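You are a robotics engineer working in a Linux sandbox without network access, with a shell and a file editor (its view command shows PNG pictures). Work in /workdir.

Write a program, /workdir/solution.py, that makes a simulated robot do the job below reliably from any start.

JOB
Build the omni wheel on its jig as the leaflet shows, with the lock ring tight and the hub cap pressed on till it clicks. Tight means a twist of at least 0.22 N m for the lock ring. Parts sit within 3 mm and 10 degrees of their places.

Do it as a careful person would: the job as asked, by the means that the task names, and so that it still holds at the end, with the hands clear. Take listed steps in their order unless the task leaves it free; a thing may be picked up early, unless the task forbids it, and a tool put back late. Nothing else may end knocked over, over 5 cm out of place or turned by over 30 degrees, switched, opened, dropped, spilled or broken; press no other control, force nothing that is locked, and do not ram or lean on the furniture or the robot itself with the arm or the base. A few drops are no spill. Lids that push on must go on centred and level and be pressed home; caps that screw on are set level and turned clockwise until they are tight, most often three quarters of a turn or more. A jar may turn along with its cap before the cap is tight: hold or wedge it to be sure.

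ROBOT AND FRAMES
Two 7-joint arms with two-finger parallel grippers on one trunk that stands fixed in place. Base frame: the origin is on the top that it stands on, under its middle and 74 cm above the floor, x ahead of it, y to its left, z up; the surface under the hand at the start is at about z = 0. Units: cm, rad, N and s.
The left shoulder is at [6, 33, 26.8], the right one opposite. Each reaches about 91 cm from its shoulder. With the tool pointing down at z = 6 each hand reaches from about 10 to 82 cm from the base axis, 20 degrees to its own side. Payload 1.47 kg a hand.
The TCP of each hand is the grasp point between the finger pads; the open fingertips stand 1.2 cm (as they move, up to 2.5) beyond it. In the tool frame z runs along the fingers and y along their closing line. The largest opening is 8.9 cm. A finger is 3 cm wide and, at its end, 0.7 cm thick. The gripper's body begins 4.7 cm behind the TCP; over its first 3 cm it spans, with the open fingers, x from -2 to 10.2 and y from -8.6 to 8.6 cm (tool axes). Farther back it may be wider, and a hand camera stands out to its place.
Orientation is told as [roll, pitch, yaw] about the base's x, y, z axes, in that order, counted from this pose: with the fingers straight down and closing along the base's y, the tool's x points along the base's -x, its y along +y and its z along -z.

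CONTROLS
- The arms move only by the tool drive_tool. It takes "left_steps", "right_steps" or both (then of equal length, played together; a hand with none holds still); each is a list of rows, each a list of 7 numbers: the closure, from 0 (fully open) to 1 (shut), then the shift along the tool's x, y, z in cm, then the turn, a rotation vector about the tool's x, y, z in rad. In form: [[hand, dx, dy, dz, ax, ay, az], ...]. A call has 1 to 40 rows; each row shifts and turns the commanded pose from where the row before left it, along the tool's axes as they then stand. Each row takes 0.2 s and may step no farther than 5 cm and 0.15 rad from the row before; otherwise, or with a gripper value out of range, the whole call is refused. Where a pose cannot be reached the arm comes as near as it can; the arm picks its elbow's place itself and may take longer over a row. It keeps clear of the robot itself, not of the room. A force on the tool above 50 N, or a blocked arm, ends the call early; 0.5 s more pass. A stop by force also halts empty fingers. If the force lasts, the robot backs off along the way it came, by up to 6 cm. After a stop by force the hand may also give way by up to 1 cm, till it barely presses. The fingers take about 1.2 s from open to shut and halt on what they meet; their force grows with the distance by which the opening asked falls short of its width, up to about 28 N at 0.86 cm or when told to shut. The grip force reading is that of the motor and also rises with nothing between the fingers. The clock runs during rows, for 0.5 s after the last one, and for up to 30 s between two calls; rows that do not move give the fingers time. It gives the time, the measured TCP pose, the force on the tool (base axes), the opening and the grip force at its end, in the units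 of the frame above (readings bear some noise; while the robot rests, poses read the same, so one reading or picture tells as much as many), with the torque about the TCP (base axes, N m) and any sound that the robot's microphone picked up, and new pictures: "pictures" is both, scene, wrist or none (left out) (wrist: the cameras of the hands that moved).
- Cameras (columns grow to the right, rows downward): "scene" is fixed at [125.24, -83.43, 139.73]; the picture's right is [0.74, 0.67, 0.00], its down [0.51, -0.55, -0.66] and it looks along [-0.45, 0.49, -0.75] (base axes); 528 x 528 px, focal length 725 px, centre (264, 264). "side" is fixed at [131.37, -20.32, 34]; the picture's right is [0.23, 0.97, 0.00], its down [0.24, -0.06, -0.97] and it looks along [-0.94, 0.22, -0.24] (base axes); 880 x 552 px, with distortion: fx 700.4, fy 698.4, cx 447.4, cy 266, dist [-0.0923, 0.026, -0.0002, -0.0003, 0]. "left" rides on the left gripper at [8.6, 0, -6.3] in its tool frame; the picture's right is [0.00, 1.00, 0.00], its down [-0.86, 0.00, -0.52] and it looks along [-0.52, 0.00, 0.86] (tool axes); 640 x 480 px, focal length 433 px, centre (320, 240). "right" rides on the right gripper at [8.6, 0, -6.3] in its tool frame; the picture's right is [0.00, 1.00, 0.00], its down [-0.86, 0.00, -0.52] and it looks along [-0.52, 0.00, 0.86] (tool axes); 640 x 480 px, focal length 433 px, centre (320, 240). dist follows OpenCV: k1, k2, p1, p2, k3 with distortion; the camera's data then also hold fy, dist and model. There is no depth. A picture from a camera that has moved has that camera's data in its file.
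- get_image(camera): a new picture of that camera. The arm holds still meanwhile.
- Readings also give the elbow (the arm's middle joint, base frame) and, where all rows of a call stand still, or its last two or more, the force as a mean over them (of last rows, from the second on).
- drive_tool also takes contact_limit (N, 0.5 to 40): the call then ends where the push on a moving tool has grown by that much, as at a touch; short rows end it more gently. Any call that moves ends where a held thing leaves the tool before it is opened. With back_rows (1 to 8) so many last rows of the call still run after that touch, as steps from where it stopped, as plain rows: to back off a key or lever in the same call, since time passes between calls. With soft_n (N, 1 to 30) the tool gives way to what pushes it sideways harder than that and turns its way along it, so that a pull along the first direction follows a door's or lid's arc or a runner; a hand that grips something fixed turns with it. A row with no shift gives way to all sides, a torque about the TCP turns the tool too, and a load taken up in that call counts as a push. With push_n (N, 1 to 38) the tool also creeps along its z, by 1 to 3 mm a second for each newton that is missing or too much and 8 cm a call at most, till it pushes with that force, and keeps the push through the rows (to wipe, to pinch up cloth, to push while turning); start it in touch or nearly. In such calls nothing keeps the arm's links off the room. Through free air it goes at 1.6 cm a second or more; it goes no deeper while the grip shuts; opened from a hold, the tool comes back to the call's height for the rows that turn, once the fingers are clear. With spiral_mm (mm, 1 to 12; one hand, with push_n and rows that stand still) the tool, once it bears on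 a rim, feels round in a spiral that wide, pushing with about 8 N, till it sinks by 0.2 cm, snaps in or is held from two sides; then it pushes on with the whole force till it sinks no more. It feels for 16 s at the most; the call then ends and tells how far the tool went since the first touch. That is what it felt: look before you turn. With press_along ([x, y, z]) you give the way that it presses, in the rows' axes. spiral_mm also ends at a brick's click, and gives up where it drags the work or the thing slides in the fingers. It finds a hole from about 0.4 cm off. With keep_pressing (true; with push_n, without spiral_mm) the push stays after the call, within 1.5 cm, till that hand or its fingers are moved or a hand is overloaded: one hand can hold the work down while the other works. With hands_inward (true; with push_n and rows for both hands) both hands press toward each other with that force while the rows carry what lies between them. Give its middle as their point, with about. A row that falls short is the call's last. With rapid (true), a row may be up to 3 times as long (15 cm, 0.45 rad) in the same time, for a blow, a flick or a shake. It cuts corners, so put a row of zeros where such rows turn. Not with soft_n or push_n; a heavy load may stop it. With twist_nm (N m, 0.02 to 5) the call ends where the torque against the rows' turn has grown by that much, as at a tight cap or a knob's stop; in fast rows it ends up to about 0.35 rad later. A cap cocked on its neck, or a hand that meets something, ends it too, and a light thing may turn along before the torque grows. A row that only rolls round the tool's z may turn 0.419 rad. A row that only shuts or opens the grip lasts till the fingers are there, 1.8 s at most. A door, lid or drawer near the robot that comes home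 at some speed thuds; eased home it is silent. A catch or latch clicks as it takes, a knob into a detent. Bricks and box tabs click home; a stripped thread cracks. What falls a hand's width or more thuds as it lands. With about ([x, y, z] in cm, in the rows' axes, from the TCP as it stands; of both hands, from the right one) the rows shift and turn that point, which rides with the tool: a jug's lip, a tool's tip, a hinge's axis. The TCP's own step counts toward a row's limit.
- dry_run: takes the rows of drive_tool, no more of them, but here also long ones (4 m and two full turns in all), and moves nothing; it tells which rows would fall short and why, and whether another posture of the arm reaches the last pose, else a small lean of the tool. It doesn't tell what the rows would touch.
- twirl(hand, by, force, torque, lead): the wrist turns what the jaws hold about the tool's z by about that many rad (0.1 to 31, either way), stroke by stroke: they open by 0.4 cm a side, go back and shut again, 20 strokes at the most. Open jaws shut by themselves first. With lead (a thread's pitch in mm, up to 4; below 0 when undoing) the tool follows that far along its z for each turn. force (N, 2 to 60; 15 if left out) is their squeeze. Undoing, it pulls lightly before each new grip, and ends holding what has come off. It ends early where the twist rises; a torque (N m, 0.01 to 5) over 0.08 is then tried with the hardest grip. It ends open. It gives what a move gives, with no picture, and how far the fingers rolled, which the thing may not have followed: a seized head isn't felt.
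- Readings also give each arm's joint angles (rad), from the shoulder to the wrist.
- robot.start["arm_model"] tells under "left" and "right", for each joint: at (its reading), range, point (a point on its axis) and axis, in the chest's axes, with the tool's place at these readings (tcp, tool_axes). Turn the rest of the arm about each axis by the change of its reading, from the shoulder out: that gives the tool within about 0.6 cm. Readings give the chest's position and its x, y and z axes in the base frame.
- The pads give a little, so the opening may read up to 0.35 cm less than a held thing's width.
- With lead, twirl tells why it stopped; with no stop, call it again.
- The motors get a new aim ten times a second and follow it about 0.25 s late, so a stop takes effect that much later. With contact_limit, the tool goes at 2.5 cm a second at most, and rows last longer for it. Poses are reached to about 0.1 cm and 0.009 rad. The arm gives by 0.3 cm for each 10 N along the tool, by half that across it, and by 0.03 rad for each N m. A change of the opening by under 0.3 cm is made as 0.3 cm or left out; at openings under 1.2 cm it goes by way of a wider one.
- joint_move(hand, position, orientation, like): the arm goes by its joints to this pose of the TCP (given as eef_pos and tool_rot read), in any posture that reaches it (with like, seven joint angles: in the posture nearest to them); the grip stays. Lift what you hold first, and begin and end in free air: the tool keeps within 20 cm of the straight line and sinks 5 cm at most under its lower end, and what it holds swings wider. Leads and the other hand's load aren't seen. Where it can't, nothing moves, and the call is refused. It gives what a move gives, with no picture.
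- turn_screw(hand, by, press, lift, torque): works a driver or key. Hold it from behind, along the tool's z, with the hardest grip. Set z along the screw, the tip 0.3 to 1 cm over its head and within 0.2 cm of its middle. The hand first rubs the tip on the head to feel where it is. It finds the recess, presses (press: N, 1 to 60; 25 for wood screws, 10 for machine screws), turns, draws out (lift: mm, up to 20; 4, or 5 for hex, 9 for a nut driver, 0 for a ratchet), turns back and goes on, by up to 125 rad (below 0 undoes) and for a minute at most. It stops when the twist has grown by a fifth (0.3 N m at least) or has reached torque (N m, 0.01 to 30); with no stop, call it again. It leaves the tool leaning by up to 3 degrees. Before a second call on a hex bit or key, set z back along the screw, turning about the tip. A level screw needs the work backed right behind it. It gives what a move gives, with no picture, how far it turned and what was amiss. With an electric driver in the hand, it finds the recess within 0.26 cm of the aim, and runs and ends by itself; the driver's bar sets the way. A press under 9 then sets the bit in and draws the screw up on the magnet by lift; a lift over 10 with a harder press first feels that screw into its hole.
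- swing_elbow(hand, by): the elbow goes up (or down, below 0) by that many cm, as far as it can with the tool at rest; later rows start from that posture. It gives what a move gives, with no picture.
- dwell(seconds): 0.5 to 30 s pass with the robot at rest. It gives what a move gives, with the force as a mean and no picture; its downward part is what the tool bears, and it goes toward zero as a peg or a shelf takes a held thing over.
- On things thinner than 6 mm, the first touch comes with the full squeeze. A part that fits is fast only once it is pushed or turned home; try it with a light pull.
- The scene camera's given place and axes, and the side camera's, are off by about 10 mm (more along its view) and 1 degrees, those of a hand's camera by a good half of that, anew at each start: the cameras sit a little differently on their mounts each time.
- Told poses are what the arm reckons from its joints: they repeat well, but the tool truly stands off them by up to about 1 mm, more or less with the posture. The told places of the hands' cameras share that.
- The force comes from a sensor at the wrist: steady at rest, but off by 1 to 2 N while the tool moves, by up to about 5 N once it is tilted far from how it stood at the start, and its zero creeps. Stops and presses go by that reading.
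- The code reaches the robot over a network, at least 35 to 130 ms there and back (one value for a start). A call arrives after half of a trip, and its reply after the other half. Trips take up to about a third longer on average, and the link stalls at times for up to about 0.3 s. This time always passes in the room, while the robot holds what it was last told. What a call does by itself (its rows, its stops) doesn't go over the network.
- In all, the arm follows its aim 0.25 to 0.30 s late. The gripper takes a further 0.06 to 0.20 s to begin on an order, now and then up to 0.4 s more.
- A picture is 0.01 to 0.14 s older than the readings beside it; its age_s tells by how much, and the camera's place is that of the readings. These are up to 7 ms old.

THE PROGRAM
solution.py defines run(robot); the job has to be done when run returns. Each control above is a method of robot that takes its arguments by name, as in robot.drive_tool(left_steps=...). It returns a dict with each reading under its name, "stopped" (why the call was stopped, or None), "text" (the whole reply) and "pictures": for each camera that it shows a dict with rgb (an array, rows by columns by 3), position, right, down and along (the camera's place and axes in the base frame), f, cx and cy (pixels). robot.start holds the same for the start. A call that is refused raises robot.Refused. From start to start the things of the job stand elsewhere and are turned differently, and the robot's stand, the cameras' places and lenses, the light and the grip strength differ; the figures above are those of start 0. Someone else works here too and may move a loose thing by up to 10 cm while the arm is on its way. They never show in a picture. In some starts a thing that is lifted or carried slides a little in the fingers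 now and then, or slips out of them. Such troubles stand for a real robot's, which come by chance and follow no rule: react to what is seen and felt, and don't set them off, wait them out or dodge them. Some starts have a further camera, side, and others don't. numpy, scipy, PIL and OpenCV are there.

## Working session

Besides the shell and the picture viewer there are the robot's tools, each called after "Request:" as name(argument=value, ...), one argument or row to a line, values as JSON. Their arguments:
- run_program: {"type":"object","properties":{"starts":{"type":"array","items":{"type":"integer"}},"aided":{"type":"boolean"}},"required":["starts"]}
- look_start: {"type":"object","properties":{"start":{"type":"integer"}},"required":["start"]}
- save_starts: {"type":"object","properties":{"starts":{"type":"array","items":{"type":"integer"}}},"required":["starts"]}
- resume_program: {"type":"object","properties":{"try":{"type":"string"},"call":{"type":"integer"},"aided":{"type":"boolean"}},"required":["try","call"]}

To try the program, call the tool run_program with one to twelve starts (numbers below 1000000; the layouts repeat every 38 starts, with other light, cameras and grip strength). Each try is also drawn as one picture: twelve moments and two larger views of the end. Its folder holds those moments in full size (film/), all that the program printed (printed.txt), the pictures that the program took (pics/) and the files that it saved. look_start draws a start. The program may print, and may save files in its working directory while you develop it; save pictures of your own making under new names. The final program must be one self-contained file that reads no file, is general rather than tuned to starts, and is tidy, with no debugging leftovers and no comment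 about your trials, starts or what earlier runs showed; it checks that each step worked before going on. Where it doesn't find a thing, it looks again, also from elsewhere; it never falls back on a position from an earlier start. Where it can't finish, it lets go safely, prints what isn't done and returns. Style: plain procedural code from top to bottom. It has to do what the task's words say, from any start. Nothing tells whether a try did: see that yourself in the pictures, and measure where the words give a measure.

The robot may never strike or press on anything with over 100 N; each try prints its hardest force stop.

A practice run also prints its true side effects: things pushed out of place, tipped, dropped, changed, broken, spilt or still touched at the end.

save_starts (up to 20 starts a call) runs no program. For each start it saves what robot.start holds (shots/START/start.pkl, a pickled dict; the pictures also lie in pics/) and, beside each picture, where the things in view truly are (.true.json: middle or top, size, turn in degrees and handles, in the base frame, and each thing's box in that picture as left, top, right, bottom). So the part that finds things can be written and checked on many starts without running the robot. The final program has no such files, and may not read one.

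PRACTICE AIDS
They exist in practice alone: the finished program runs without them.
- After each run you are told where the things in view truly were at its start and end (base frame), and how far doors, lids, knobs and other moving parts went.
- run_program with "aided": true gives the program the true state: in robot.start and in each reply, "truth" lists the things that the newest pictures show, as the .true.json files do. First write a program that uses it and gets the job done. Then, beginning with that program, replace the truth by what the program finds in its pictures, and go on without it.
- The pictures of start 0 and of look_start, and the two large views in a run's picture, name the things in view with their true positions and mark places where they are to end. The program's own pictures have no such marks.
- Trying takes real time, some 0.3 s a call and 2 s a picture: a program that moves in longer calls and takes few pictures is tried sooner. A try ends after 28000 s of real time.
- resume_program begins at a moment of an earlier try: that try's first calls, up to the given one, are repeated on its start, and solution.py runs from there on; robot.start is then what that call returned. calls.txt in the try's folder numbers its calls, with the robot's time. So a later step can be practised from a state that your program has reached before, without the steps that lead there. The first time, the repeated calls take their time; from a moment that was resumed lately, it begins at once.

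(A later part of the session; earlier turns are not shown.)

```bash
cd /workdir && cat src/g_job.py
```

```text
# ---------------------------------------------------------------- handling parts

PARTS = {"hub": 1, "grooved plate": 1, "roller": 6, "cover plate": 1, "lock ring": 1, "hub cap": 1}
# width in the fingers, opening round it, height of the fingertips over the part's origin, turn of the tool against the part
GRIP = {"hub": (2.8, 5.4, 1.6, np.pi / 6), "grooved plate": (6.8, 8.2, 0.15, np.pi / 2), "roller": (2.67, 4.0, -0.3, 0.0),
        "cover plate": (4.28, 6.0, 0.55, 0.0), "lock ring": (4.55, 6.2, 0.25, 0.0), "hub cap": (2.76, 4.5, 0.4, 0.0)}
PLATE_BY_RIM = (4.8, 6.2, 0.3, np.pi / 2)  # leaning fingers reach the rim round the plate's hole with their corners
# heights of the part's origin where it first meets the wheel and where it is home, and the part that it is aimed by
SEAT = {"hub": (JIG_POST, JIG_SEAT, "jig"), "grooved plate": (8.1, 3.7, "hub"), "roller": (5.3, 4.3, "grooved plate"),
        "cover plate": (8.1, 4.6, "grooved plate"), "lock ring": (8.1, 6.9, "cover plate"), "hub cap": (8.1, 8.0, "lock ring")}
HOME = {"lock ring": 6.0, "hub cap": 7.4}
PITCH = 0.15
TWIST = 0.35  # N m, safely above the 0.22 that counts as tight
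ROLLER_DROP = 0.7  # the spokes keep the fingers from going lower
HOVER = 9.0
DIRECT = {"hub": 0.35, "grooved plate": 0.0, "roller": 0.45, "cover plate": 0.25, "lock ring": 0.0, "hub cap": 0.25}  # greatest lean for building


def grip_of(kind, tilt):
    return PLATE_BY_RIM if kind == "grooved plate" and tilt else GRIP[kind]


def holds(kind, tilt):
    """Poses of the tool, in the part's frame, that grip it with the fingers leaning by this much."""
    width, _, tips, first = grip_of(kind, tilt)
    corner = 1.5 * np.sign(tilt)
    middling = np.clip(0.45 / np.tan(2 * abs(tilt) + 1e-6), -0.3, 1.2)  # keeps the line of contact well inside the pads
    lean = shift(x=-np.sign(tilt) * middling) @ frame(rotation=spin(1, tilt)) @ shift(x=corner, z=-tip_reach(width))
    step = SIXTH if kind == "cover plate" else PERIOD[kind] or np.pi / 6
    return [shift(z=tips, yaw=first + yaw) @ DOWN @ lean for yaw in np.arange(0, 2 * np.pi - 0.01, step)]


def seats(kind):
    """The poses at which the part may be let go on the wheel."""
    _, height, under = SEAT[kind]
    base = BUILT[under][1]
    if kind == "roller":
        weight = np.exp(1j * SIXTH * np.arange(6))  # the loose plate tips if its load is more lopsided than one roller
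        lopsided = np.abs(weight + sum(weight[k] for k in range(6) if ("roller", k) in BUILT))
        empty = [k for k in range(6) if ("roller", k) not in BUILT]
        empty = [k for k in empty if lopsided[k] < 1.1] or empty
        return [bay(k) @ shift(z=ROLLER_DROP, yaw=turn) for k in empty for turn in (0, np.pi)]
    return [shift(*base[:2, 3], height, heading(base) + yaw) for yaw in np.arange(0, 2 * np.pi - 0.01, PERIOD[kind] or np.pi / 12)]


def bay(k):
    plate = BUILT["grooved plate"][1]
    return shift(*plate[:2, 3], SEAT["roller"][1], heading(plate) + k * SIXTH) @ shift(x=ROLLER_ORBIT, yaw=np.pi / 2)


def way_down(hand, kind, hold, targets, top, ignore):
    """The easiest of these targets to bring a part down to from this height: (cost, postures, target)."""
    extra = hand_balls(GRIP[kind][0] + 1.0, (kind, np.linalg.inv(hold)))
    options = [(*posture(hand, [shift(z=z) @ target @ hold for z in np.linspace(top - target[2, 3], 0, 3)], extra, ignore, -0.5), target)
               for target in targets]
    return min(options, key=lambda option: option[0], default=(np.inf, None, None))


def way_to_seat(hand, kind, hold):
    top = SEAT[kind][0] + (6 if kind in ("hub", "roller") else 4)
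    return way_down(hand, kind, hold, seats(kind), top, obstacles("built"))


def on_wheel(pose):
    return apart(pose, BUILT["jig"][1]) < 7 and pose[2, 3] > 2.4


def plan_grip(kind, pose, dice):
    """The best way to take the part: (hand, hold, tilt, postures, whether it can go straight on to the wheel)."""
    furnish(kind, pose)
    mounted = obstacles("built") if on_wheel(pose) else []
    best = (np.inf, None)
    for ignore in (mounted, mounted + obstacles("loose")):
        for tilt in (0.0, 0.1, -0.1, 0.2, -0.2, 0.3, -0.3, 0.4, -0.4, 0.5, -0.5, 0.6, -0.6, 0.75, -0.75, 0.9, 1.05):
            if best[0] < 8 * abs(tilt) or kind == "grooved plate" and 0 < abs(tilt) < 0.45:
                continue
            for hand in NOW["ready"]:
                extra = hand_balls(grip_of(kind, tilt)[1])
                ways = [(*posture(hand, [shift(z=z) @ pose @ hold for z in (HOVER, HOVER / 2, 0)], extra, ignore, -0.6), hold)
                        for hold in holds(kind, tilt)]
                cost, postures, hold = min(ways, key=lambda way: way[0] + dice())
                if postures is not None:
                    onward = way_to_seat(hand, kind, hold)[0] if abs(tilt) <= DIRECT[kind] and not mounted else np.inf
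                    cost += 8 * abs(tilt) + min(onward, 9) + (hand != NOW["busy"]) + NOW[hand]["setbacks"]
                    best = min(best, (cost, (hand, hold, tilt, postures, np.isfinite(onward))), key=lambda option: option[0])
        if best[1]:
            NOW["busy"] = best[1][0]
            return best[1]
    raise Trouble("no hand reaches it")


def take(kind, guess, dice):
    """Looks at the part, grips it and lifts it. Gives the hand and whether it can go straight on to the wheel."""
    hand, hold, tilt, postures, _ = plan_grip(kind, guess, dice)
    set_jaws(hand, grip_of(kind, tilt)[1])
    travel(hand, postures)
    first = look(hand)
    note(first)
    pose = locate(first, kind, guess)
    if pose is None:
        raise Trouble("it is not where it seemed to be")
    hand, hold, tilt, postures, direct = plan_grip(kind, pose, dice)
    width, wide = grip_of(kind, tilt)[:2]
    set_jaws(hand, wide)
    travel(hand, postures)
    glide(hand, shift(z=4.5) @ pose @ hold)
    second = look(hand)
    screens = hiding()
    pose, _ = fit([first, second], kind, pose, freedom(kind, 1.0, 1.0, 0.0, 0.2), screens, (14, 9, 5, 3, 2.5))
    for level in np.array([0.0, BOARD_TOP]) + ROLLER_R * (kind == "roller"):
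        if abs(pose[2, 3] - level) < 0.4:
            pose = shift(z=level - pose[2, 3]) @ pose
    pose, share = fit([second], kind, pose, freedom(kind, 1.0, 0.0, 0.0, 0.2), screens, (12, 8, 5, 3, 2.5))
    if share < SURE[kind]:
        note(second)
        raise Trouble("it has been moved")
    goal = pose @ hold
    glide(hand, shift(z=4.5) @ goal)
    if glide(hand, goal, contact_limit=5) and tool(hand)[2, 3] > goal[2, 3] + 0.3:
        raise Trouble("the fingers met something")
    set_jaws(hand, width - 1.3)
    shot = look(hand)
    pose, share = fit([shot], kind, pose, freedom(kind, 0.5, 0.0, 0.0, 0.1), screens, (12, 8, 5, 3, 2.5))
    if abs(opening(hand) - width) > 0.35 or share < 0.8 * SURE[kind]:
        raise Trouble("the grip is not right")
    SEEN[kind] = [(score, other) for score, other in SEEN[kind] if kind == "roller" and apart(other, pose) > 2.2]
    NOW[hand]["load"] = (kind, np.linalg.inv(tool(hand)) @ pose)
    NOW[hand]["gripped"] = (NOW[hand]["load"][1], seen_in_hand(hand, shot)[0])
    NOW["origin"] = pose[:3, 3]
    rise(hand, HOVER)
    return hand, direct


def seen_in_hand(hand, shot):
    """The load's pose in the tool's frame as the picture shows it, and how well it shows; it can move only along the pads."""
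    kind, load = NOW[hand]["load"]
    slack = [0.5, 0.05, 0.5, 0.01, 0.2, 0.01]
    tries = [fit([shot], kind, tool(hand) @ load, slack, (), spans, about=tool(hand)) for spans in ((5, 3, 2.5), (30, 20, 12, 6, 3, 2.5))]
    pose, share = max(tries, key=lambda found: found[1])
    return np.linalg.inv(tool(hand)) @ pose, share


def check_load(hand, shot):
    """Corrects the load's pose by what it has slid since it was gripped; gives the tool's pose in the part's frame.

    A picture tells little along the line of sight, so a change along it counts as a slide downward as far as it can.
    """
    kind, (load, before) = NOW[hand]["load"][0], NOW[hand]["gripped"]
    after, share = seen_in_hand(hand, shot)
    if share < 0.7 * SURE[kind]:
        raise Trouble("it has shifted in the fingers")
    change = between(before, after)
    sight = apply(np.linalg.inv(before), EYE[:3, 3])
    sight /= np.linalg.norm(sight)
    change[:3] -= sight * np.clip(change[:2] @ sight[:2] / (sight[:2] @ sight[:2]), -0.35, 0.35)
    change[3:] *= np.linalg.norm(change[3:]) > (0.1 if kind == "roller" else 0.05)
    NOW[hand]["load"] = (kind, load @ nudge(change))
    return np.linalg.inv(load @ nudge(change))


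def load_at(hand):
    return tool(hand) @ NOW[hand]["load"][1]


def let_go(hand, height):
    kind, pose = NOW[hand]["load"][0], load_at(hand)
    set_jaws(hand, opening(hand) + (0.75 if kind == "roller" else 1.1))
    NOW[hand]["load"] = None
    rise(hand, height)
    return pose


def put_down(hand):
    """Lowers the held part till it stands and lets go of it."""
    kind = NOW[hand]["load"][0]
    level = ROLLER_R * (kind == "roller")
    for height, pace, force in ((1.0, 0.5, 4), (-0.4, 0.2, 3)):
        if glide(hand, shift(z=level + height - load_at(hand)[2, 3]) @ tool(hand), pace=pace, contact_limit=force):
            break
    pose = let_go(hand, HOVER)
    SEEN[kind].append((2.0, shift(*pose[:2, 3], level, heading(pose))))


def set_aside(hand):
    """Stands the held part on a free spot of the table from which a hand can bring it to the wheel."""
    kind, load = NOW[hand]["load"]
    hold, here, jig = np.linalg.inv(load), load_at(hand), BUILT["jig"][1]
    furnish()
    room = 3.5 + np.linalg.norm(np.vstack(SHAPES[kind])[:, :2], axis=1).max()
    corners = np.array([NOW["origin"][:2], jig[:2, 3], (14, -33), (14, 33)])
    spots = np.random.default_rng(0).dirichlet([0.6, 1, 0.4, 0.4], 300) @ corners
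    spots = np.c_[spots, np.full(len(spots), 0.5)]
    gaps = np.min([gap_to(faces, spots[:, None], 0) - 4 * (name in ("leaflet", *HANDS)) for name, faces in ROOM.items()], 0)
    spots = spots[(gaps > room) & (np.linalg.norm(spots, axis=1) > 12 + room)]
    for x, y, _ in spots[np.argsort(np.linalg.norm(spots - jig[:3, 3], axis=1) + 0.3 * np.linalg.norm(spots - here[:3, 3], axis=1))][:40]:
        rest = shift(x, y, ROLLER_R * (kind == "roller"))
        cost, postures, target = way_down(hand, kind, hold, [rest @ shift(yaw=yaw) for yaw in COMPASS], HOVER, ())
        if cost < 3 and any(way_down(other, kind, holds(kind, 0.0)[0], [target, target @ shift(yaw=np.pi)], HOVER, ())[0]
                            + way_to_seat(other, kind, holds(kind, 0.0)[0])[0] < 6 for other in NOW["ready"]):
            break
    else:
        raise Trouble("there is no free spot for it")
    travel(hand, postures)
    with contextlib.suppress(Trouble):
        hold = check_load(hand, look(hand))
    glide(hand, shift(z=3.8) @ target @ hold)
    put_down(hand)


# ---------------------------------------------------------------- building

def remeasure(shots, name, extra=()):
    """Measures a part on the jig anew; the hub and the plates have some play and may have turned."""
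    kind, pose = BUILT[name]
    screens = hiding(name) + list(extra)
    best = (0.6 * SURE[kind], pose)
    for turn in (0.0, 0.06, -0.06, 0.12, -0.12) if PERIOD[kind] == SIXTH else (0.0,):
        found, share = fit(shots, kind, pose @ shift(yaw=turn), freedom(kind, 0.3, 0.0, 0.0, 0.1), screens, (7, 4, 3, 2.5))
        if share > best[0] and apart(found, pose) < 0.35:
            best = (share + 0.05, found)
    BUILT[name] = (kind, best[1])
    for k in range(6):
        if ("roller", k) in BUILT:
            BUILT["roller", k] = ("roller", bay(k))


def bring(hand):
    """Carries the held part to its seat and lowers it till it stands. Gives the seat."""
    kind, load = NOW[hand]["load"]
    mouth, height, under = SEAT[kind]
    furnish()
    _, postures, seat = way_to_seat(hand, kind, np.linalg.inv(load))
    if postures is None:
        raise Trouble("the hand can't reach the seat")
    travel(hand, postures)
    for _ in range(3):
        shot = look(hand)
        hold = check_load(hand, shot)
        remeasure([shot], under, pieces(kind, load_at(hand), 1.05))
        seat = min(seats(kind), key=lambda other: np.linalg.norm(between(seat, other)))
        above = shift(z=mouth + 0.7 - seat[2, 3]) @ seat
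        glide(hand, above @ hold)
        hold = check_load(hand, look(hand))
        glide(hand, above @ hold)
        if kind == "roller":
            glide(hand, seat @ hold, pace=0.3, contact_limit=4)
        else:
            glide(hand, shift(z=-0.4) @ seat @ hold, pace=0.25, contact_limit=4)
            if load_at(hand)[2, 3] > height + 0.45:
                press(hand, 6, spiral_mm=4)
        if load_at(hand)[2, 3] < seat[2, 3] + (0.2 if kind == "roller" else 0.45):
            return seat
        rise(hand, mouth + 4 - load_at(hand)[2, 3])
    raise Trouble("it doesn't go on")


def press(hand, force, **options):
    down = tool(hand)[:3, :3].T @ [0, 0, -1]
    drive(hand, [[NOW[hand]["closure"]] + [0.0] * 6] * 6, push_n=force, press_along=down.tolist(), **options)


def judge(shots, name, kind, seat):
    """Where the pictures show the part near its seat (None if they don't), and whether it is home."""
    pose, share = fit(shots, kind, seat, freedom(kind, 0.5, 0.5, 0.1, 0.1), hiding(name), (12, 7, 4, 3, 2.5))
    if share < 0.6 * SURE[kind]:
        return None, False
    off = between(seat, pose)
    return pose, np.linalg.norm(off[:2]) < 0.35 and off[2] + 1.5 * np.linalg.norm(off[3:5]) < 0.3 and abs(off[5]) < 0.2


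def inspect(hand, kind):
    """Looks over the wheel from three sides and notes which parts of this kind are home, and which lie askew on it."""
    _, height, under = SEAT[kind]
    height = HOME.get(kind, height)
    furnish()
    yaw, roll = heading(tool(hand) @ DOWN), joints(hand)[6]
    shots = [view(hand, (*BUILT[under][1][:2, 3], height + 1), 20, yaw + roll - turn + np.array([0, 0.3, -0.3, 0.6, -0.6]))
             for turn in np.copysign(1, roll) * np.array([2.0, 0.0, -2.0])]
    shots = [shot for shot in shots if shot]
    if len(shots) < 2:
        raise Blocked("the wheel can't be looked over")
    if kind == "roller":
        remeasure(shots, under)
    base = BUILT[under][1]
    spots = {(kind, k): bay(k) for k in range(6)} if kind == "roller" else {kind: shift(*base[:2, 3], height, heading(base))}
    SEEN[kind] = [(score, pose) for score, pose in SEEN[kind] if not on_wheel(pose)]
    for name, seat in spots.items():
        pose, home = judge(shots, name, kind, seat)
        BUILT.pop(name, None)
        if home:
            BUILT[name] = (kind, seat if kind == "roller" else shift(*pose[:2, 3], height, heading(pose)))
        elif pose is not None:
            SEEN[kind].append((3.0, pose))


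def screw_on(hand, seat):
    """Runs the lock ring down in long strokes and tightens it; tells whether it came tight."""
    width = GRIP["lock ring"][0]
    set_jaws(hand, width + 1.2)
    NOW[hand]["load"] = None
    rolls = np.linspace(-2.8, 2.8, 15)
    sweep = np.c_[np.tile(joints(hand)[:6], (len(rolls), 1)), rolls]
    make_room(hand, sweep)
    barred = rolls[leeway(hand, sweep, hand_balls(width + 1.2), obstacles("built")) < 0.3]
    first = barred[barred < joints(hand)[6]].max(initial=-3.2) + 0.4
    last = barred[barred > joints(hand)[6]].min(initial=3.2) - 0.4

    def roll_to(angle, **options):
        turn = angle - joints(hand)[6]
        steps = int(abs(turn) / 0.4) + 1
        rows = [[NOW[hand]["closure"], 0, 0, 0, 0, 0, turn / steps] for _ in range(steps)]
        lead = PITCH * turn / (2 * np.pi) if options else 0.0
        rows.insert(steps // 2, [NOW[hand]["closure"], 0, 0, lead, 0, 0, 0])
        NOW[hand]["aim"] = NOW[hand]["aim"] @ shift(z=lead, yaw=turn)
        return drive(hand, rows, **options)

    def new_grip(angle):
        set_jaws(hand, width + 1.2)
        roll_to(angle)
        glide(hand, shift(*seat[:2, 3], HOME["lock ring"] + 0.15, heading(NOW[hand]["aim"] @ DOWN)) @ holds("lock ring", 0.0)[0])

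    left = 2 * np.pi * ((seat[2, 3] - HOME["lock ring"]) / PITCH - 0.6)
    while left > 0.1 and last - first > 1:
        new_grip(first)
        set_jaws(hand, width - 1.3)
        if roll_to(min(last, first + left), twist_nm=0.2):
            break
        left -= last - first
    for _ in range(8):
        new_grip((first + last) / 2)
        stopped = order("twirl", hand=hand, by=6.3, force=20, torque=TWIST, lead=10 * PITCH)
        if "rose to the torque" in str(stopped):
            break
    set_jaws(hand, width + 1.6)
    return "rose to the torque" in str(stopped)


def press_on(hand, seat):
    """Presses the hub cap home, in the fingers first and then, if it hasn't clicked, with their tips."""
    for force in (10, 16):
        if "snap" not in NOW["heard"]:
            press(hand, force)
    if "snap" not in NOW["heard"]:
        let_go(hand, 3.5)
        set_jaws(hand, 0.0)
        tips = shift(*seat[:2, 3], seat[2, 3] + CAP_HIGH + tip_reach(0.0), heading(tool(hand) @ DOWN)) @ DOWN
        glide(hand, shift(z=1.0) @ tips)
        glide(hand, shift(z=-1.0) @ tips, pace=0.25, contact_limit=4)
        press(hand, 30)


def recover():
    """Leaves both hands empty and above the things on the table."""
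    for hand in HANDS:
        for step in (set_aside, put_down):
            if NOW[hand]["load"] and opening(hand) > OPEN * (1 - NOW[hand]["closure"]) + 0.6:
                with contextlib.suppress(Trouble):
                    rise(hand, max(0.1, 10 - load_at(hand)[2, 3]))
                    step(hand)
        if NOW[hand]["load"]:
            kind = NOW[hand]["load"][0]
            SEEN[kind].append((2.0, shift(*load_at(hand)[:2, 3], ROLLER_R * (kind == "roller"))))
            NOW[hand]["load"] = None
            order("dwell", seconds=2)
        if tool(hand)[2, 3] < 11:
            with contextlib.suppress(Trouble):
                set_jaws(hand, min(OPEN, opening(hand) + 1))
                rise(hand, 13 - tool(hand)[2, 3])


def count(kind):
    return sum(other == kind for other, _ in BUILT.values())


def mount(kind):
    """Fetches one part of this kind and builds it in, trying again where a step fails."""
    dice, before = np.random.default_rng(len(BUILT)), count(kind)
    for hand in HANDS:
        NOW[hand]["setbacks"] = 0
    for attempt, guess in zip(range(14), places(kind)):
        at_wheel = False
        try:
            hand, direct = take(kind, guess, lambda: dice.uniform(0, 0.3 * attempt))
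            if not direct:
                set_aside(hand)
                continue
            NOW["heard"], at_wheel = "", True
            seat = bring(hand)
            if kind == "lock ring":
                NOW["tight"] = screw_on(hand, seat)
            elif kind == "hub cap":
                press_on(hand, seat)
            if NOW[hand]["load"]:
                let_go(hand, 6)
            else:
                rise(hand, 6)
        except Trouble as trouble:
            print(f"{kind}: {trouble}")
            NOW[NOW["busy"]]["setbacks"] += 3 * isinstance(trouble, Blocked)
            recover()
        if at_wheel:
            inspect(hand, kind)
            if count(kind) > before:
                return
            print(f"{kind}: it isn't home")
    raise Trouble(f"the {kind} could not be put on")


def run(robot):
    try:
        survey(robot)
        for kind, number in PARTS.items():
            for _ in range(2 * number):
                if count(kind) < number:
                    mount(kind)
            if count(kind) < number:
                raise Trouble(f"a {kind} is missing")
            if kind == "lock ring" and not NOW["tight"]:
                raise Trouble("the lock ring is on, but not tight")
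        print("The wheel is built.")
    except Trouble as trouble:
        print(f"Stopped: {trouble}. Not put on: {', '.join(kind for kind, number in PARTS.items() if count(kind) < number)}.")
    recover()
    for hand in HANDS:
        if tool(hand)[2, 3] < 20:
            with contextlib.suppress(Trouble):
                rise(hand, 22 - tool(hand)[2, 3])
```

```bash
cd /workdir && cat src/d_arms.py src/e_moves.py
```

```text
# ---------------------------------------------------------------- the arms and what they must keep clear of

SIDE = {"left": -1.0, "right": 1.0}  # the left arm is the mirror image of the right one
OTHER = {"left": "right", "right": "left"}
SHOULDER = np.array([6.0, -33.0, 26.8])
UPPER, FORE, WRIST = np.array([5.25, 0, 29.3]), np.array([-7.75, 0, 34.25]), np.array([-7.6, 0, 24.68])
LIMITS = np.array([(-3.05, 3.05), (-2.02, 2.05), (-3.05, 3.05), (-0.05, 3.15), (-3.05, 3.05), (-1.65, 3.1), (-3.05, 3.05)])
FLIP = np.diag([-1.0, -1.0, 1.0])
OPEN = 8.88
FLIGHT = HUB_HIGH + 0.7  # on their way, the arms and their loads stay above this height
EYE = frame((8.6, 0, -6.3), spin(1, -0.543) @ spin(2, np.pi / 2))

# (link, from, to, radius); links 0 to 3 count from the shoulder, 4 and 5 from the elbow, 6 from the wrist, 7 from the TCP
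LINKS = [(0, (0, 0, -23), (0, 0, -12), 5.2), (0, (-7, 0, -23), (-7, 0, -23), 3.2),
         (1, (0, 0, -8), (0, 0, 0), 5.2), (1, (0, 4, 0), (0, 4, 0), 5.2),
         (2, (0, 8, 0), (0, 7, 13), 5.2), (2, (0, 2, 14), (0, 0, 19), 5.0),
         (3, (1, 0, 23), (5.25, 0, 29.3), 5.0), (3, (5.25, 3, 29.3), (5.25, -4, 29.3), 5.0),
         (4, (0, -7, 0), (-7.75, -6, 10), 4.8), (4, (-7.75, -2, 11), (-7.75, 0, 17), 4.6),
         (5, (-7.75, 0, 20), (-7.75, -6.5, 25), 4.2), (5, (-7.75, -7, 26), (-7.75, -6.5, 34.25), 4.2),
         (5, (-7.75, 0, 34.25), (-7.75, 0, 34.25), 4.4),
         (6, (0, 3, 0), (-4, 1, 0), 4.4), (6, (-7.6, 0, -1), (-7.6, 0, 9), 4.3),
         (7, (0, 0, -12), (0, 0, -12), 4.4), (7, (0, -2.5, -8.3), (0, 2.5, -8.3), 3.6), (7, (-4.6, 0, -12), (-4.6, 0, -12), 2.9),
         (7, (5.5, 0, -11.5), (9.4, 0, -7.5), 2.2)]
MAST = [((0, 0, 1), (0, 0, 5), 5.0), ((-9, 0, 11), (5, 0, 10), 3.5), ((-1, 0, 10), (-16.5, 0, 70), 2.8),
        ((-16.5, 0, 73), (-9, 0, 80), 6.5)]

NOW = {}  # the robot, its last reading, and for each hand its closure and what it holds
ROOM = {}  # name: faces of a convex obstacle, as rows of outward normal and offset


def beads(start, end, radius):
    """A row of balls (x, y, z, radius) that stands in for a capsule."""
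    count = int(np.ceil(np.linalg.norm(np.subtract(end, start)) / radius)) + 1
    return np.c_[np.linspace(start, end, count), np.full(count, radius)]


ARM_BALLS = np.vstack([beads(*link[1:]) for link in LINKS])
ARM_LINK = np.concatenate([np.full(len(beads(*link[1:])), link[0]) for link in LINKS])
MAST_BALLS = np.vstack([beads(*part) for part in MAST])


def mirror(hand):
    return np.diag([1.0, SIDE[hand], 1.0])


def chain(q):
    """Axes and origins of the right arm's links for rows of joint angles; the last of them is the tool."""
    axes = [np.broadcast_to(np.eye(3), (len(q), 3, 3))]
    for joint in range(7):
        axes.append(axes[-1] @ spin(1 if joint % 2 else 2, q[:, joint]))
    axes[7] = axes[7] @ FLIP
    shoulder = np.broadcast_to(SHOULDER, (len(q), 3))
    elbow = shoulder + axes[3] @ UPPER
    wrist = elbow + axes[4] @ FORE
    return np.stack(axes, 1), np.stack([shoulder] * 4 + [elbow] * 2 + [wrist, wrist + axes[6] @ WRIST], 1)


def tool_at(hand, q):
    axes, origins = chain(np.array([q]))
    return frame(mirror(hand) @ origins[0, 7], mirror(hand) @ axes[0, 7] @ mirror(hand))


def arm_balls(hand, q, extra=np.zeros((0, 4))):
    """The arm's balls for rows of joint angles; extra balls ride with the tool."""
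    axes, origins = chain(np.atleast_2d(q))
    balls = np.vstack([ARM_BALLS, extra * [1, SIDE[hand], 1, 1]])
    link = np.r_[ARM_LINK, np.full(len(extra), 7)]
    centres = (np.einsum("nbij,bj->nbi", axes[:, link], balls[:, :3]) + origins[:, link]) @ mirror(hand)
    return centres, balls[:, 3], link


def solve(hand, pose, rolls):
    """Joint angles that reach the pose, nan where none do; rolls are turns of the last joint off its plainest angle."""
    tool = mirror(hand) @ pose[:3, :3] @ mirror(hand) @ FLIP
    reach = mirror(hand) @ pose[:3, 3] - SHOULDER
    seen = reach @ tool
    q7 = np.tile(wrap(rolls - np.arctan2(-seen[1], -seen[0])), 4)
    swing, lean = np.repeat([1, 1, -1, -1], len(rolls)), np.repeat([1, -1, 1, -1], len(rolls))
    r6 = tool @ spin(2, -q7)
    line = reach - r6 @ WRIST
    far = np.linalg.norm(line, axis=1)
    line /= far[:, None]
    with np.errstate(invalid="ignore", divide="ignore"):
        bend = np.arccos((far ** 2 - UPPER @ UPPER - FORE @ FORE) / (2 * np.linalg.norm(UPPER) * np.linalg.norm(FORE)))
        q4 = bend + np.arctan2(UPPER[0], UPPER[2]) - np.arctan2(FORE[0], FORE[2])
        flat = UPPER + spin(1, q4) @ FORE
        slant = np.arctan2(flat[:, 0], flat[:, 2])
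        skew = (line * r6[:, :, 1]).sum(1)
        across = (r6[:, :, 1] - skew[:, None] * line) / np.sqrt(1 - skew ** 2)[:, None]
        part = -skew / np.sqrt(1 - skew ** 2) / np.tan(q4 - slant)
        below = part[:, None] * across + (swing * np.sqrt(1 - part ** 2))[:, None] * np.cross(line, across)
    r3 = np.stack([below, np.cross(line, below), line], 2) @ spin(1, -slant)
    q2 = lean * np.arccos(np.clip(r3[:, 2, 2], -1, 1))
    q1 = np.arctan2(lean * r3[:, 1, 2], lean * r3[:, 0, 2])
    q3 = np.arctan2(lean * r3[:, 2, 1], -lean * r3[:, 2, 0])
    rest = np.swapaxes(r3 @ spin(1, q4), 1, 2) @ r6
    q5, q6 = np.arctan2(-rest[:, 0, 1], rest[:, 1, 1]), np.arctan2(-rest[:, 2, 0], rest[:, 2, 2])
    return np.c_[q1, q2, q3, q4, q5, q6, q7]


def prism(pose, points, grow=0.0):
    """Faces of the upright prism round these points of a thing."""
    points = apply(pose, points)
    normals = np.vstack([spin(2, heading(pose) + np.arange(12) * np.pi / 6)[:, :, 0], (0, 0, 1)])
    return np.c_[normals, (points @ normals.T).max(0) + grow * (1 - normals[:, 2])]


def gap_to(faces, centres, radii):
    return ((centres @ faces[:, :3].T - faces[:, 3]).max(-1) - radii).min(-1)


def gap_between(centres, radii, balls):
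    far = cdist(centres.reshape(-1, 3), balls[:, :3]) - balls[:, 3]
    return (far.min(1).reshape(centres.shape[:2]) - radii).min(1)


def joints(hand):
    return np.array(NOW["reading"][hand + "_joint angles"], float)


def standing(hand, q=None, links=7):
    centres, radii, link = arm_balls(hand, joints(hand) if q is None else q)
    return np.c_[centres[0], radii][link <= links]


def hand_balls(width, load=None):
    """Balls for the fingers at this opening and for a load, given as (kind, pose in the tool's frame)."""
    tip = tip_reach(width)
    balls = [(x, s * (width / 2 + r - 0.1), tip - back, r) for x in (-1.1, 0, 1.1) for s in (-1, 1)
             for back, r in ((0.45, 0.45), (1.4, 0.55), (2.8, 0.8))]
    balls += [(0, s * (width / 2 + out), tip - back, r) for s in (-1, 1) for out, back, r in ((1.3, 4.6, 1.5), (2.4, 6.4, 1.8))]
    if load:
        corners = apply(load[1], np.vstack(SHAPES[load[0]]))
        ways = Rotation.random(20, random_state=0).apply((0, 0, 1))
        balls += [(*corner, 0.3) for corner in corners[np.unique((corners @ ways.T).argmax(0))]]
    return np.array(balls)


def leeway(hand, q, extra, ignore=(), floor=0.0, other_links=7):
    """By how much each row of joint angles clears the room and the robot, beyond the margins that are due."""
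    centres, radii, link = arm_balls(hand, q, extra)
    moving = link >= 2
    body, size = centres[:, moving], radii[moving]
    gaps = [(body[..., 2] - size).min(1) - floor, gap_between(body, size, MAST_BALLS) - 0.8,
            gap_between(body, size, standing(OTHER[hand], links=other_links)) - 0.8]
    gaps += [gap_to(faces, body, size) for name, faces in ROOM.items() if name not in ignore]
    for outer, inner in ((link >= 6, link <= 3), (link == 5, link <= 1)):
        far = np.linalg.norm(centres[:, outer, None] - centres[:, None, inner], axis=3)
        gaps.append((far - radii[outer, None] - radii[inner]).min((1, 2)) - 0.5)
    return np.min(gaps, 0)


def posture(hand, poses, extra, ignore=(), floor=0.0):
    """The most comfortable way to reach all these poses: (cost, joint angles for each), or (inf, None)."""
    rolls = np.r_[np.arange(-8, 9) * 0.02, np.arange(0.2, 2 * np.pi - 0.19, 0.06)]
    q = np.stack([solve(hand, pose, rolls) for pose in poses], 1)
    inside = np.minimum(q - LIMITS[:, 0], LIMITS[:, 1] - q).min((1, 2))
    q = q[(inside > 0.06) & (np.abs(np.diff(q, axis=1)).max((1, 2), initial=0) < 1.2) & (q[..., 3].min(1) > 0.52)]
    if len(q) == 0:
        return np.inf, None
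    inside = np.minimum(q - LIMITS[:, 0], LIMITS[:, 1] - q).min((1, 2))
    cost = (np.abs(q[..., 2]).max(1) + 0.5 * np.abs(q[..., 4]).max(1) + 4 * np.maximum(0.35 - inside, 0)
            + 3 * np.maximum(0.8 - q[..., 3].min(1), 0) + 3 * np.maximum(0.4 - q[..., 5].min(1), 0)
            + 0.06 * np.abs(q[:, 0] - joints(hand)).sum(1))
    order = np.argsort(cost)[:60]
    for some in (order[:4], order[4::2]):
        if len(some) == 0:
            break
        rows = q[some].reshape(-1, 7)
        gap = leeway(hand, rows, extra, ignore, floor, 0).reshape(len(some), -1).min(1)
        wide = leeway(hand, rows, extra[:0], set(ROOM) - {"leaflet", "wall"}, -9, 0).reshape(len(some), -1).min(1)
        total = np.where(gap > 0, cost[some] + 0.5 * np.maximum(3 - wide, 0), np.inf)
        if total.min() < cost[order[0]] + 0.3:
            break
    return (total.min(), q[some[total.argmin()]]) if np.isfinite(total.min()) else (np.inf, None)


def route(hand, goal, extra):
    """Way points in joint space from where the arm is to the goal, clear of the room and the robot."""
    start = joints(hand)
    least = min(0.3, leeway(hand, np.array([start, goal]), extra, floor=FLIGHT).min() - 0.15)
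    weights = np.array([1, 1.2, 0.7, 0.8, 0.4, 0.4, 0.15])
    dice = np.random.default_rng(0)

    def free(a, b):
        count = int(np.linalg.norm((b - a) * weights) / 0.025) + 2
        return leeway(hand, np.linspace(a, b, count), extra, floor=FLIGHT).min() >= least

    if free(start, goal):
        return [goal]
    for spread in (0.15, 0.35, 0.7):
        nodes = start + dice.uniform(-0.3, 1.3, (260, 1)).clip(0, 1) * (goal - start)
        nodes += dice.normal(0, spread, nodes.shape) * dice.uniform(0.3, 1, (260, 1))
        nodes[::3, 1], nodes[::3, 3] = dice.uniform(-0.7, 0.7, 87), dice.uniform(0.8, 2.3, 87)
        nodes[::3, 5] = np.pi - nodes[::3, 1] - nodes[::3, 3]
        nodes = nodes.clip(LIMITS[:, 0] + 0.1, LIMITS[:, 1] - 0.1)
        nodes = np.vstack([start, goal, nodes[leeway(hand, nodes, extra, floor=FLIGHT) > least + 0.5]])
        length = cdist(nodes * weights, nodes * weights) + 0.2
        good = set()
        for _ in range(400):
            total, before = dijkstra(length, indices=1, return_predecessors=True)
            if not np.isfinite(total[0]):
                break
            path = [0]
            while path[-1] != 1:
                path.append(before[path[-1]])
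            for a, b in zip(path, path[1:]):
                if (a, b) not in good and not free(nodes[a], nodes[b]):
                    length[a, b] = length[b, a] = 0
                    break
                good.add((a, b))
            else:
                return list(nodes[path[1:]])
    raise Blocked(f"no free way for the {hand} arm")


# ---------------------------------------------------------------- moving and looking

def order(control, **arguments):
    """Calls one of the robot's controls and keeps its readings; gives the reason if it was stopped."""
    try:
        reply = getattr(NOW["robot"], control)(**arguments)
    except NOW["robot"].Refused as refusal:
        raise Blocked(f"{control} was refused: {refusal}")
    NOW["reading"] = {**NOW["reading"], **reply}
    NOW["heard"] += str(reply.get("heard", ""))
    if reply["stopped"] or control == "twirl" or "push_n" in arguments:
        for hand in HANDS:
            NOW[hand]["aim"] = tool(hand)
    if "left the tool" in str(reply["stopped"]):
        raise Trouble("it slipped out of the fingers")
    return reply["stopped"]


def tool(hand):
    reading = NOW["reading"]
    turn = Rotation.from_euler("xyz", reading[hand + "_tool_rot"]).as_matrix()
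    return frame(reading[hand + "_eef_pos"], turn) @ DOWN


def opening(hand):
    return NOW["reading"][hand + "_grip_width"]


def rows_to(hand, start, goal, pace):
    move = between(start, goal)
    count = int(max(1, np.ceil(np.linalg.norm(move[:3]) / pace), np.ceil(np.linalg.norm(move[3:]) / 0.13)))
    steps = [Rotation.from_rotvec(-move[3:] * k / count).apply(move[:3] / count) for k in range(count)]
    return [[float(x) for x in (NOW[hand]["closure"], *step, *move[3:] / count)] for step in steps]


def drive(hand, rows, **options):
    for first in range(0, len(rows), 40):
        if order("drive_tool", **{hand + "_steps": rows[first:first + 40]}, **options):
            break
    return NOW["reading"]["stopped"]


def glide(hand, goal, pace=2.5, **options):
    """Moves the tool in a straight line to this pose; tells whether it met something on the way."""
    for _ in range(2):
        start, NOW[hand]["aim"] = NOW[hand]["aim"], goal
        stopped = drive(hand, rows_to(hand, start, goal, pace), **options)
        if stopped and not options:
            raise Blocked(stopped)
        off = between(tool(hand), goal)
        if stopped or np.linalg.norm(off[:3]) < 0.25 and np.linalg.norm(off[3:]) < 0.025:
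            return bool(stopped)
        NOW[hand]["aim"] = tool(hand)
    if np.linalg.norm(off[:3]) > 0.6:
        raise Blocked(f"the {hand} hand fell short")
    return False


def rise(hand, height):
    glide(hand, shift(z=height) @ NOW[hand]["aim"])


def set_jaws(hand, width):
    NOW[hand]["closure"] = float(np.clip(1 - width / OPEN, 0, 1))
    drive(hand, [[NOW[hand]["closure"]] + [0.0] * 6] * 2)


def follow(hand, goal):
    for point in route(hand, goal, hand_balls(opening(hand), NOW[hand]["load"])):
        start = joints(hand)
        legs = int(np.abs(point - start)[:6].max() / 0.9) + 1
        for q in np.linspace(start, point, legs + 1)[1:]:
            pose = tool_at(hand, q)
            angles = Rotation.from_matrix((pose @ DOWN)[:3, :3]).as_euler("xyz")
            if order("joint_move", hand=hand, position=pose[:3, 3].tolist(), orientation=angles.tolist(), like=q.tolist()):
                raise Blocked(NOW["reading"]["stopped"])
            NOW[hand]["aim"] = pose


def make_room(hand, postures):
    """Folds the other arm away unless it is well clear of these postures."""
    other = OTHER[hand]
    centres, radii, _ = arm_balls(hand, postures, hand_balls(OPEN))

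    def room(q):
        return gap_between(centres, radii, standing(other, q)[ARM_LINK >= 2]).min()

    if room(joints(other)) > 6:
        return
    folds = np.array([(q1, q2, 0, q4, 0, np.pi - q2 - q4, 1.6 * np.sign(joints(other)[6])) for q1 in np.arange(-2.4, 2.41, 0.2)
                      for q2, q4 in ((-0.45, 1.1), (-0.45, 1.75), (-0.1, 2.0), (0.2, 1.8))])
    folds = folds[leeway(other, folds, hand_balls(OPEN), floor=12) > 1]
    merit = np.array([min(room(q), 14) + 0.1 * min(apart(tool_at(other, q), tool_at(hand, postures[-1])), 70)
                      - 1.5 * np.abs(q - joints(other))[:6].sum() for q in folds])
    for q in folds[np.argsort(-merit)[:8]]:
        if room(q) > room(joints(other)) + 1:
            with contextlib.suppress(Trouble):
                return follow(other, q)


def travel(hand, postures):
    """Goes to the first of these postures, with the other arm out of the way of them all."""
    make_room(hand, np.vstack([np.linspace(joints(hand), postures[0], 8), postures]))
    NOW["busy"] = hand
    follow(hand, postures[0])


def shot_of(reading, name):
    picture = reading["pictures"][name]
    axes = Rotation.from_matrix(np.c_[picture["right"], picture["down"], picture["along"]]).as_matrix()
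    shot = {"rgb": picture["rgb"], "camera": frame(picture["position"], axes), "name": name,
            "focal": np.array([picture["f"], picture.get("fy", picture["f"])]), "dist": picture.get("dist", (0, 0)),
            "centre": np.array([picture["cx"], picture["cy"]]) - 0.5,
            "hidden": np.zeros(picture["rgb"].shape[:2], np.uint8)}
    eye = camera(shot)
    balls = [MAST_BALLS, *(standing(hand, links=5 if hand == name else 7) for hand in HANDS)]
    balls = np.vstack(balls + [(*(SHOULDER * [1, SIDE[hand], 0]), 7.0) for hand in HANDS])
    ring = turned([(1.0, 0.0)], 16)
    for ball in balls:
        sight = ball[:3] - eye[:3, 3]
        if sight @ eye[:3, 2] > max(ball[3], 0.45 * np.linalg.norm(sight)):
            facing = Rotation.align_vectors([sight], [(0, 0, 1)])[0]
            paint(shot["hidden"], project(shot, ball[:3] + facing.apply(ring * ball[3] * 1.1), eye))
    for hand in HANDS:
        for finger in finger_shapes(opening(hand)):
            corners = apply(tool(hand), finger)
            if ((corners - eye[:3, 3]) @ eye[:3, 2]).min() > 1:
                paint(shot["hidden"], project(shot, corners, eye))
    return shot


def look(name):
    if name in HANDS:
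        order("dwell", seconds=0.5)
    order("get_image", camera=name)
    return shot_of(NOW["reading"], name)


def view(hand, point, distance, yaws):
    """Points the hand's camera at a point, with the first of these turns of the tool that the arm can reach."""
    back = shift(*-apply(EYE, (0, 0, distance)))
    for tilt in (0.0, 0.3, -0.3, 0.6, -0.6):
        for yaw in yaws:
            pose = shift(*point, yaw) @ DOWN @ frame(rotation=spin(1, tilt)) @ back
            _, postures = posture(hand, [pose], hand_balls(opening(hand)), floor=FLIGHT + 1)
            if postures is not None:
                with contextlib.suppress(Trouble):
                    travel(hand, postures)
                    return look(hand)
    return None
```

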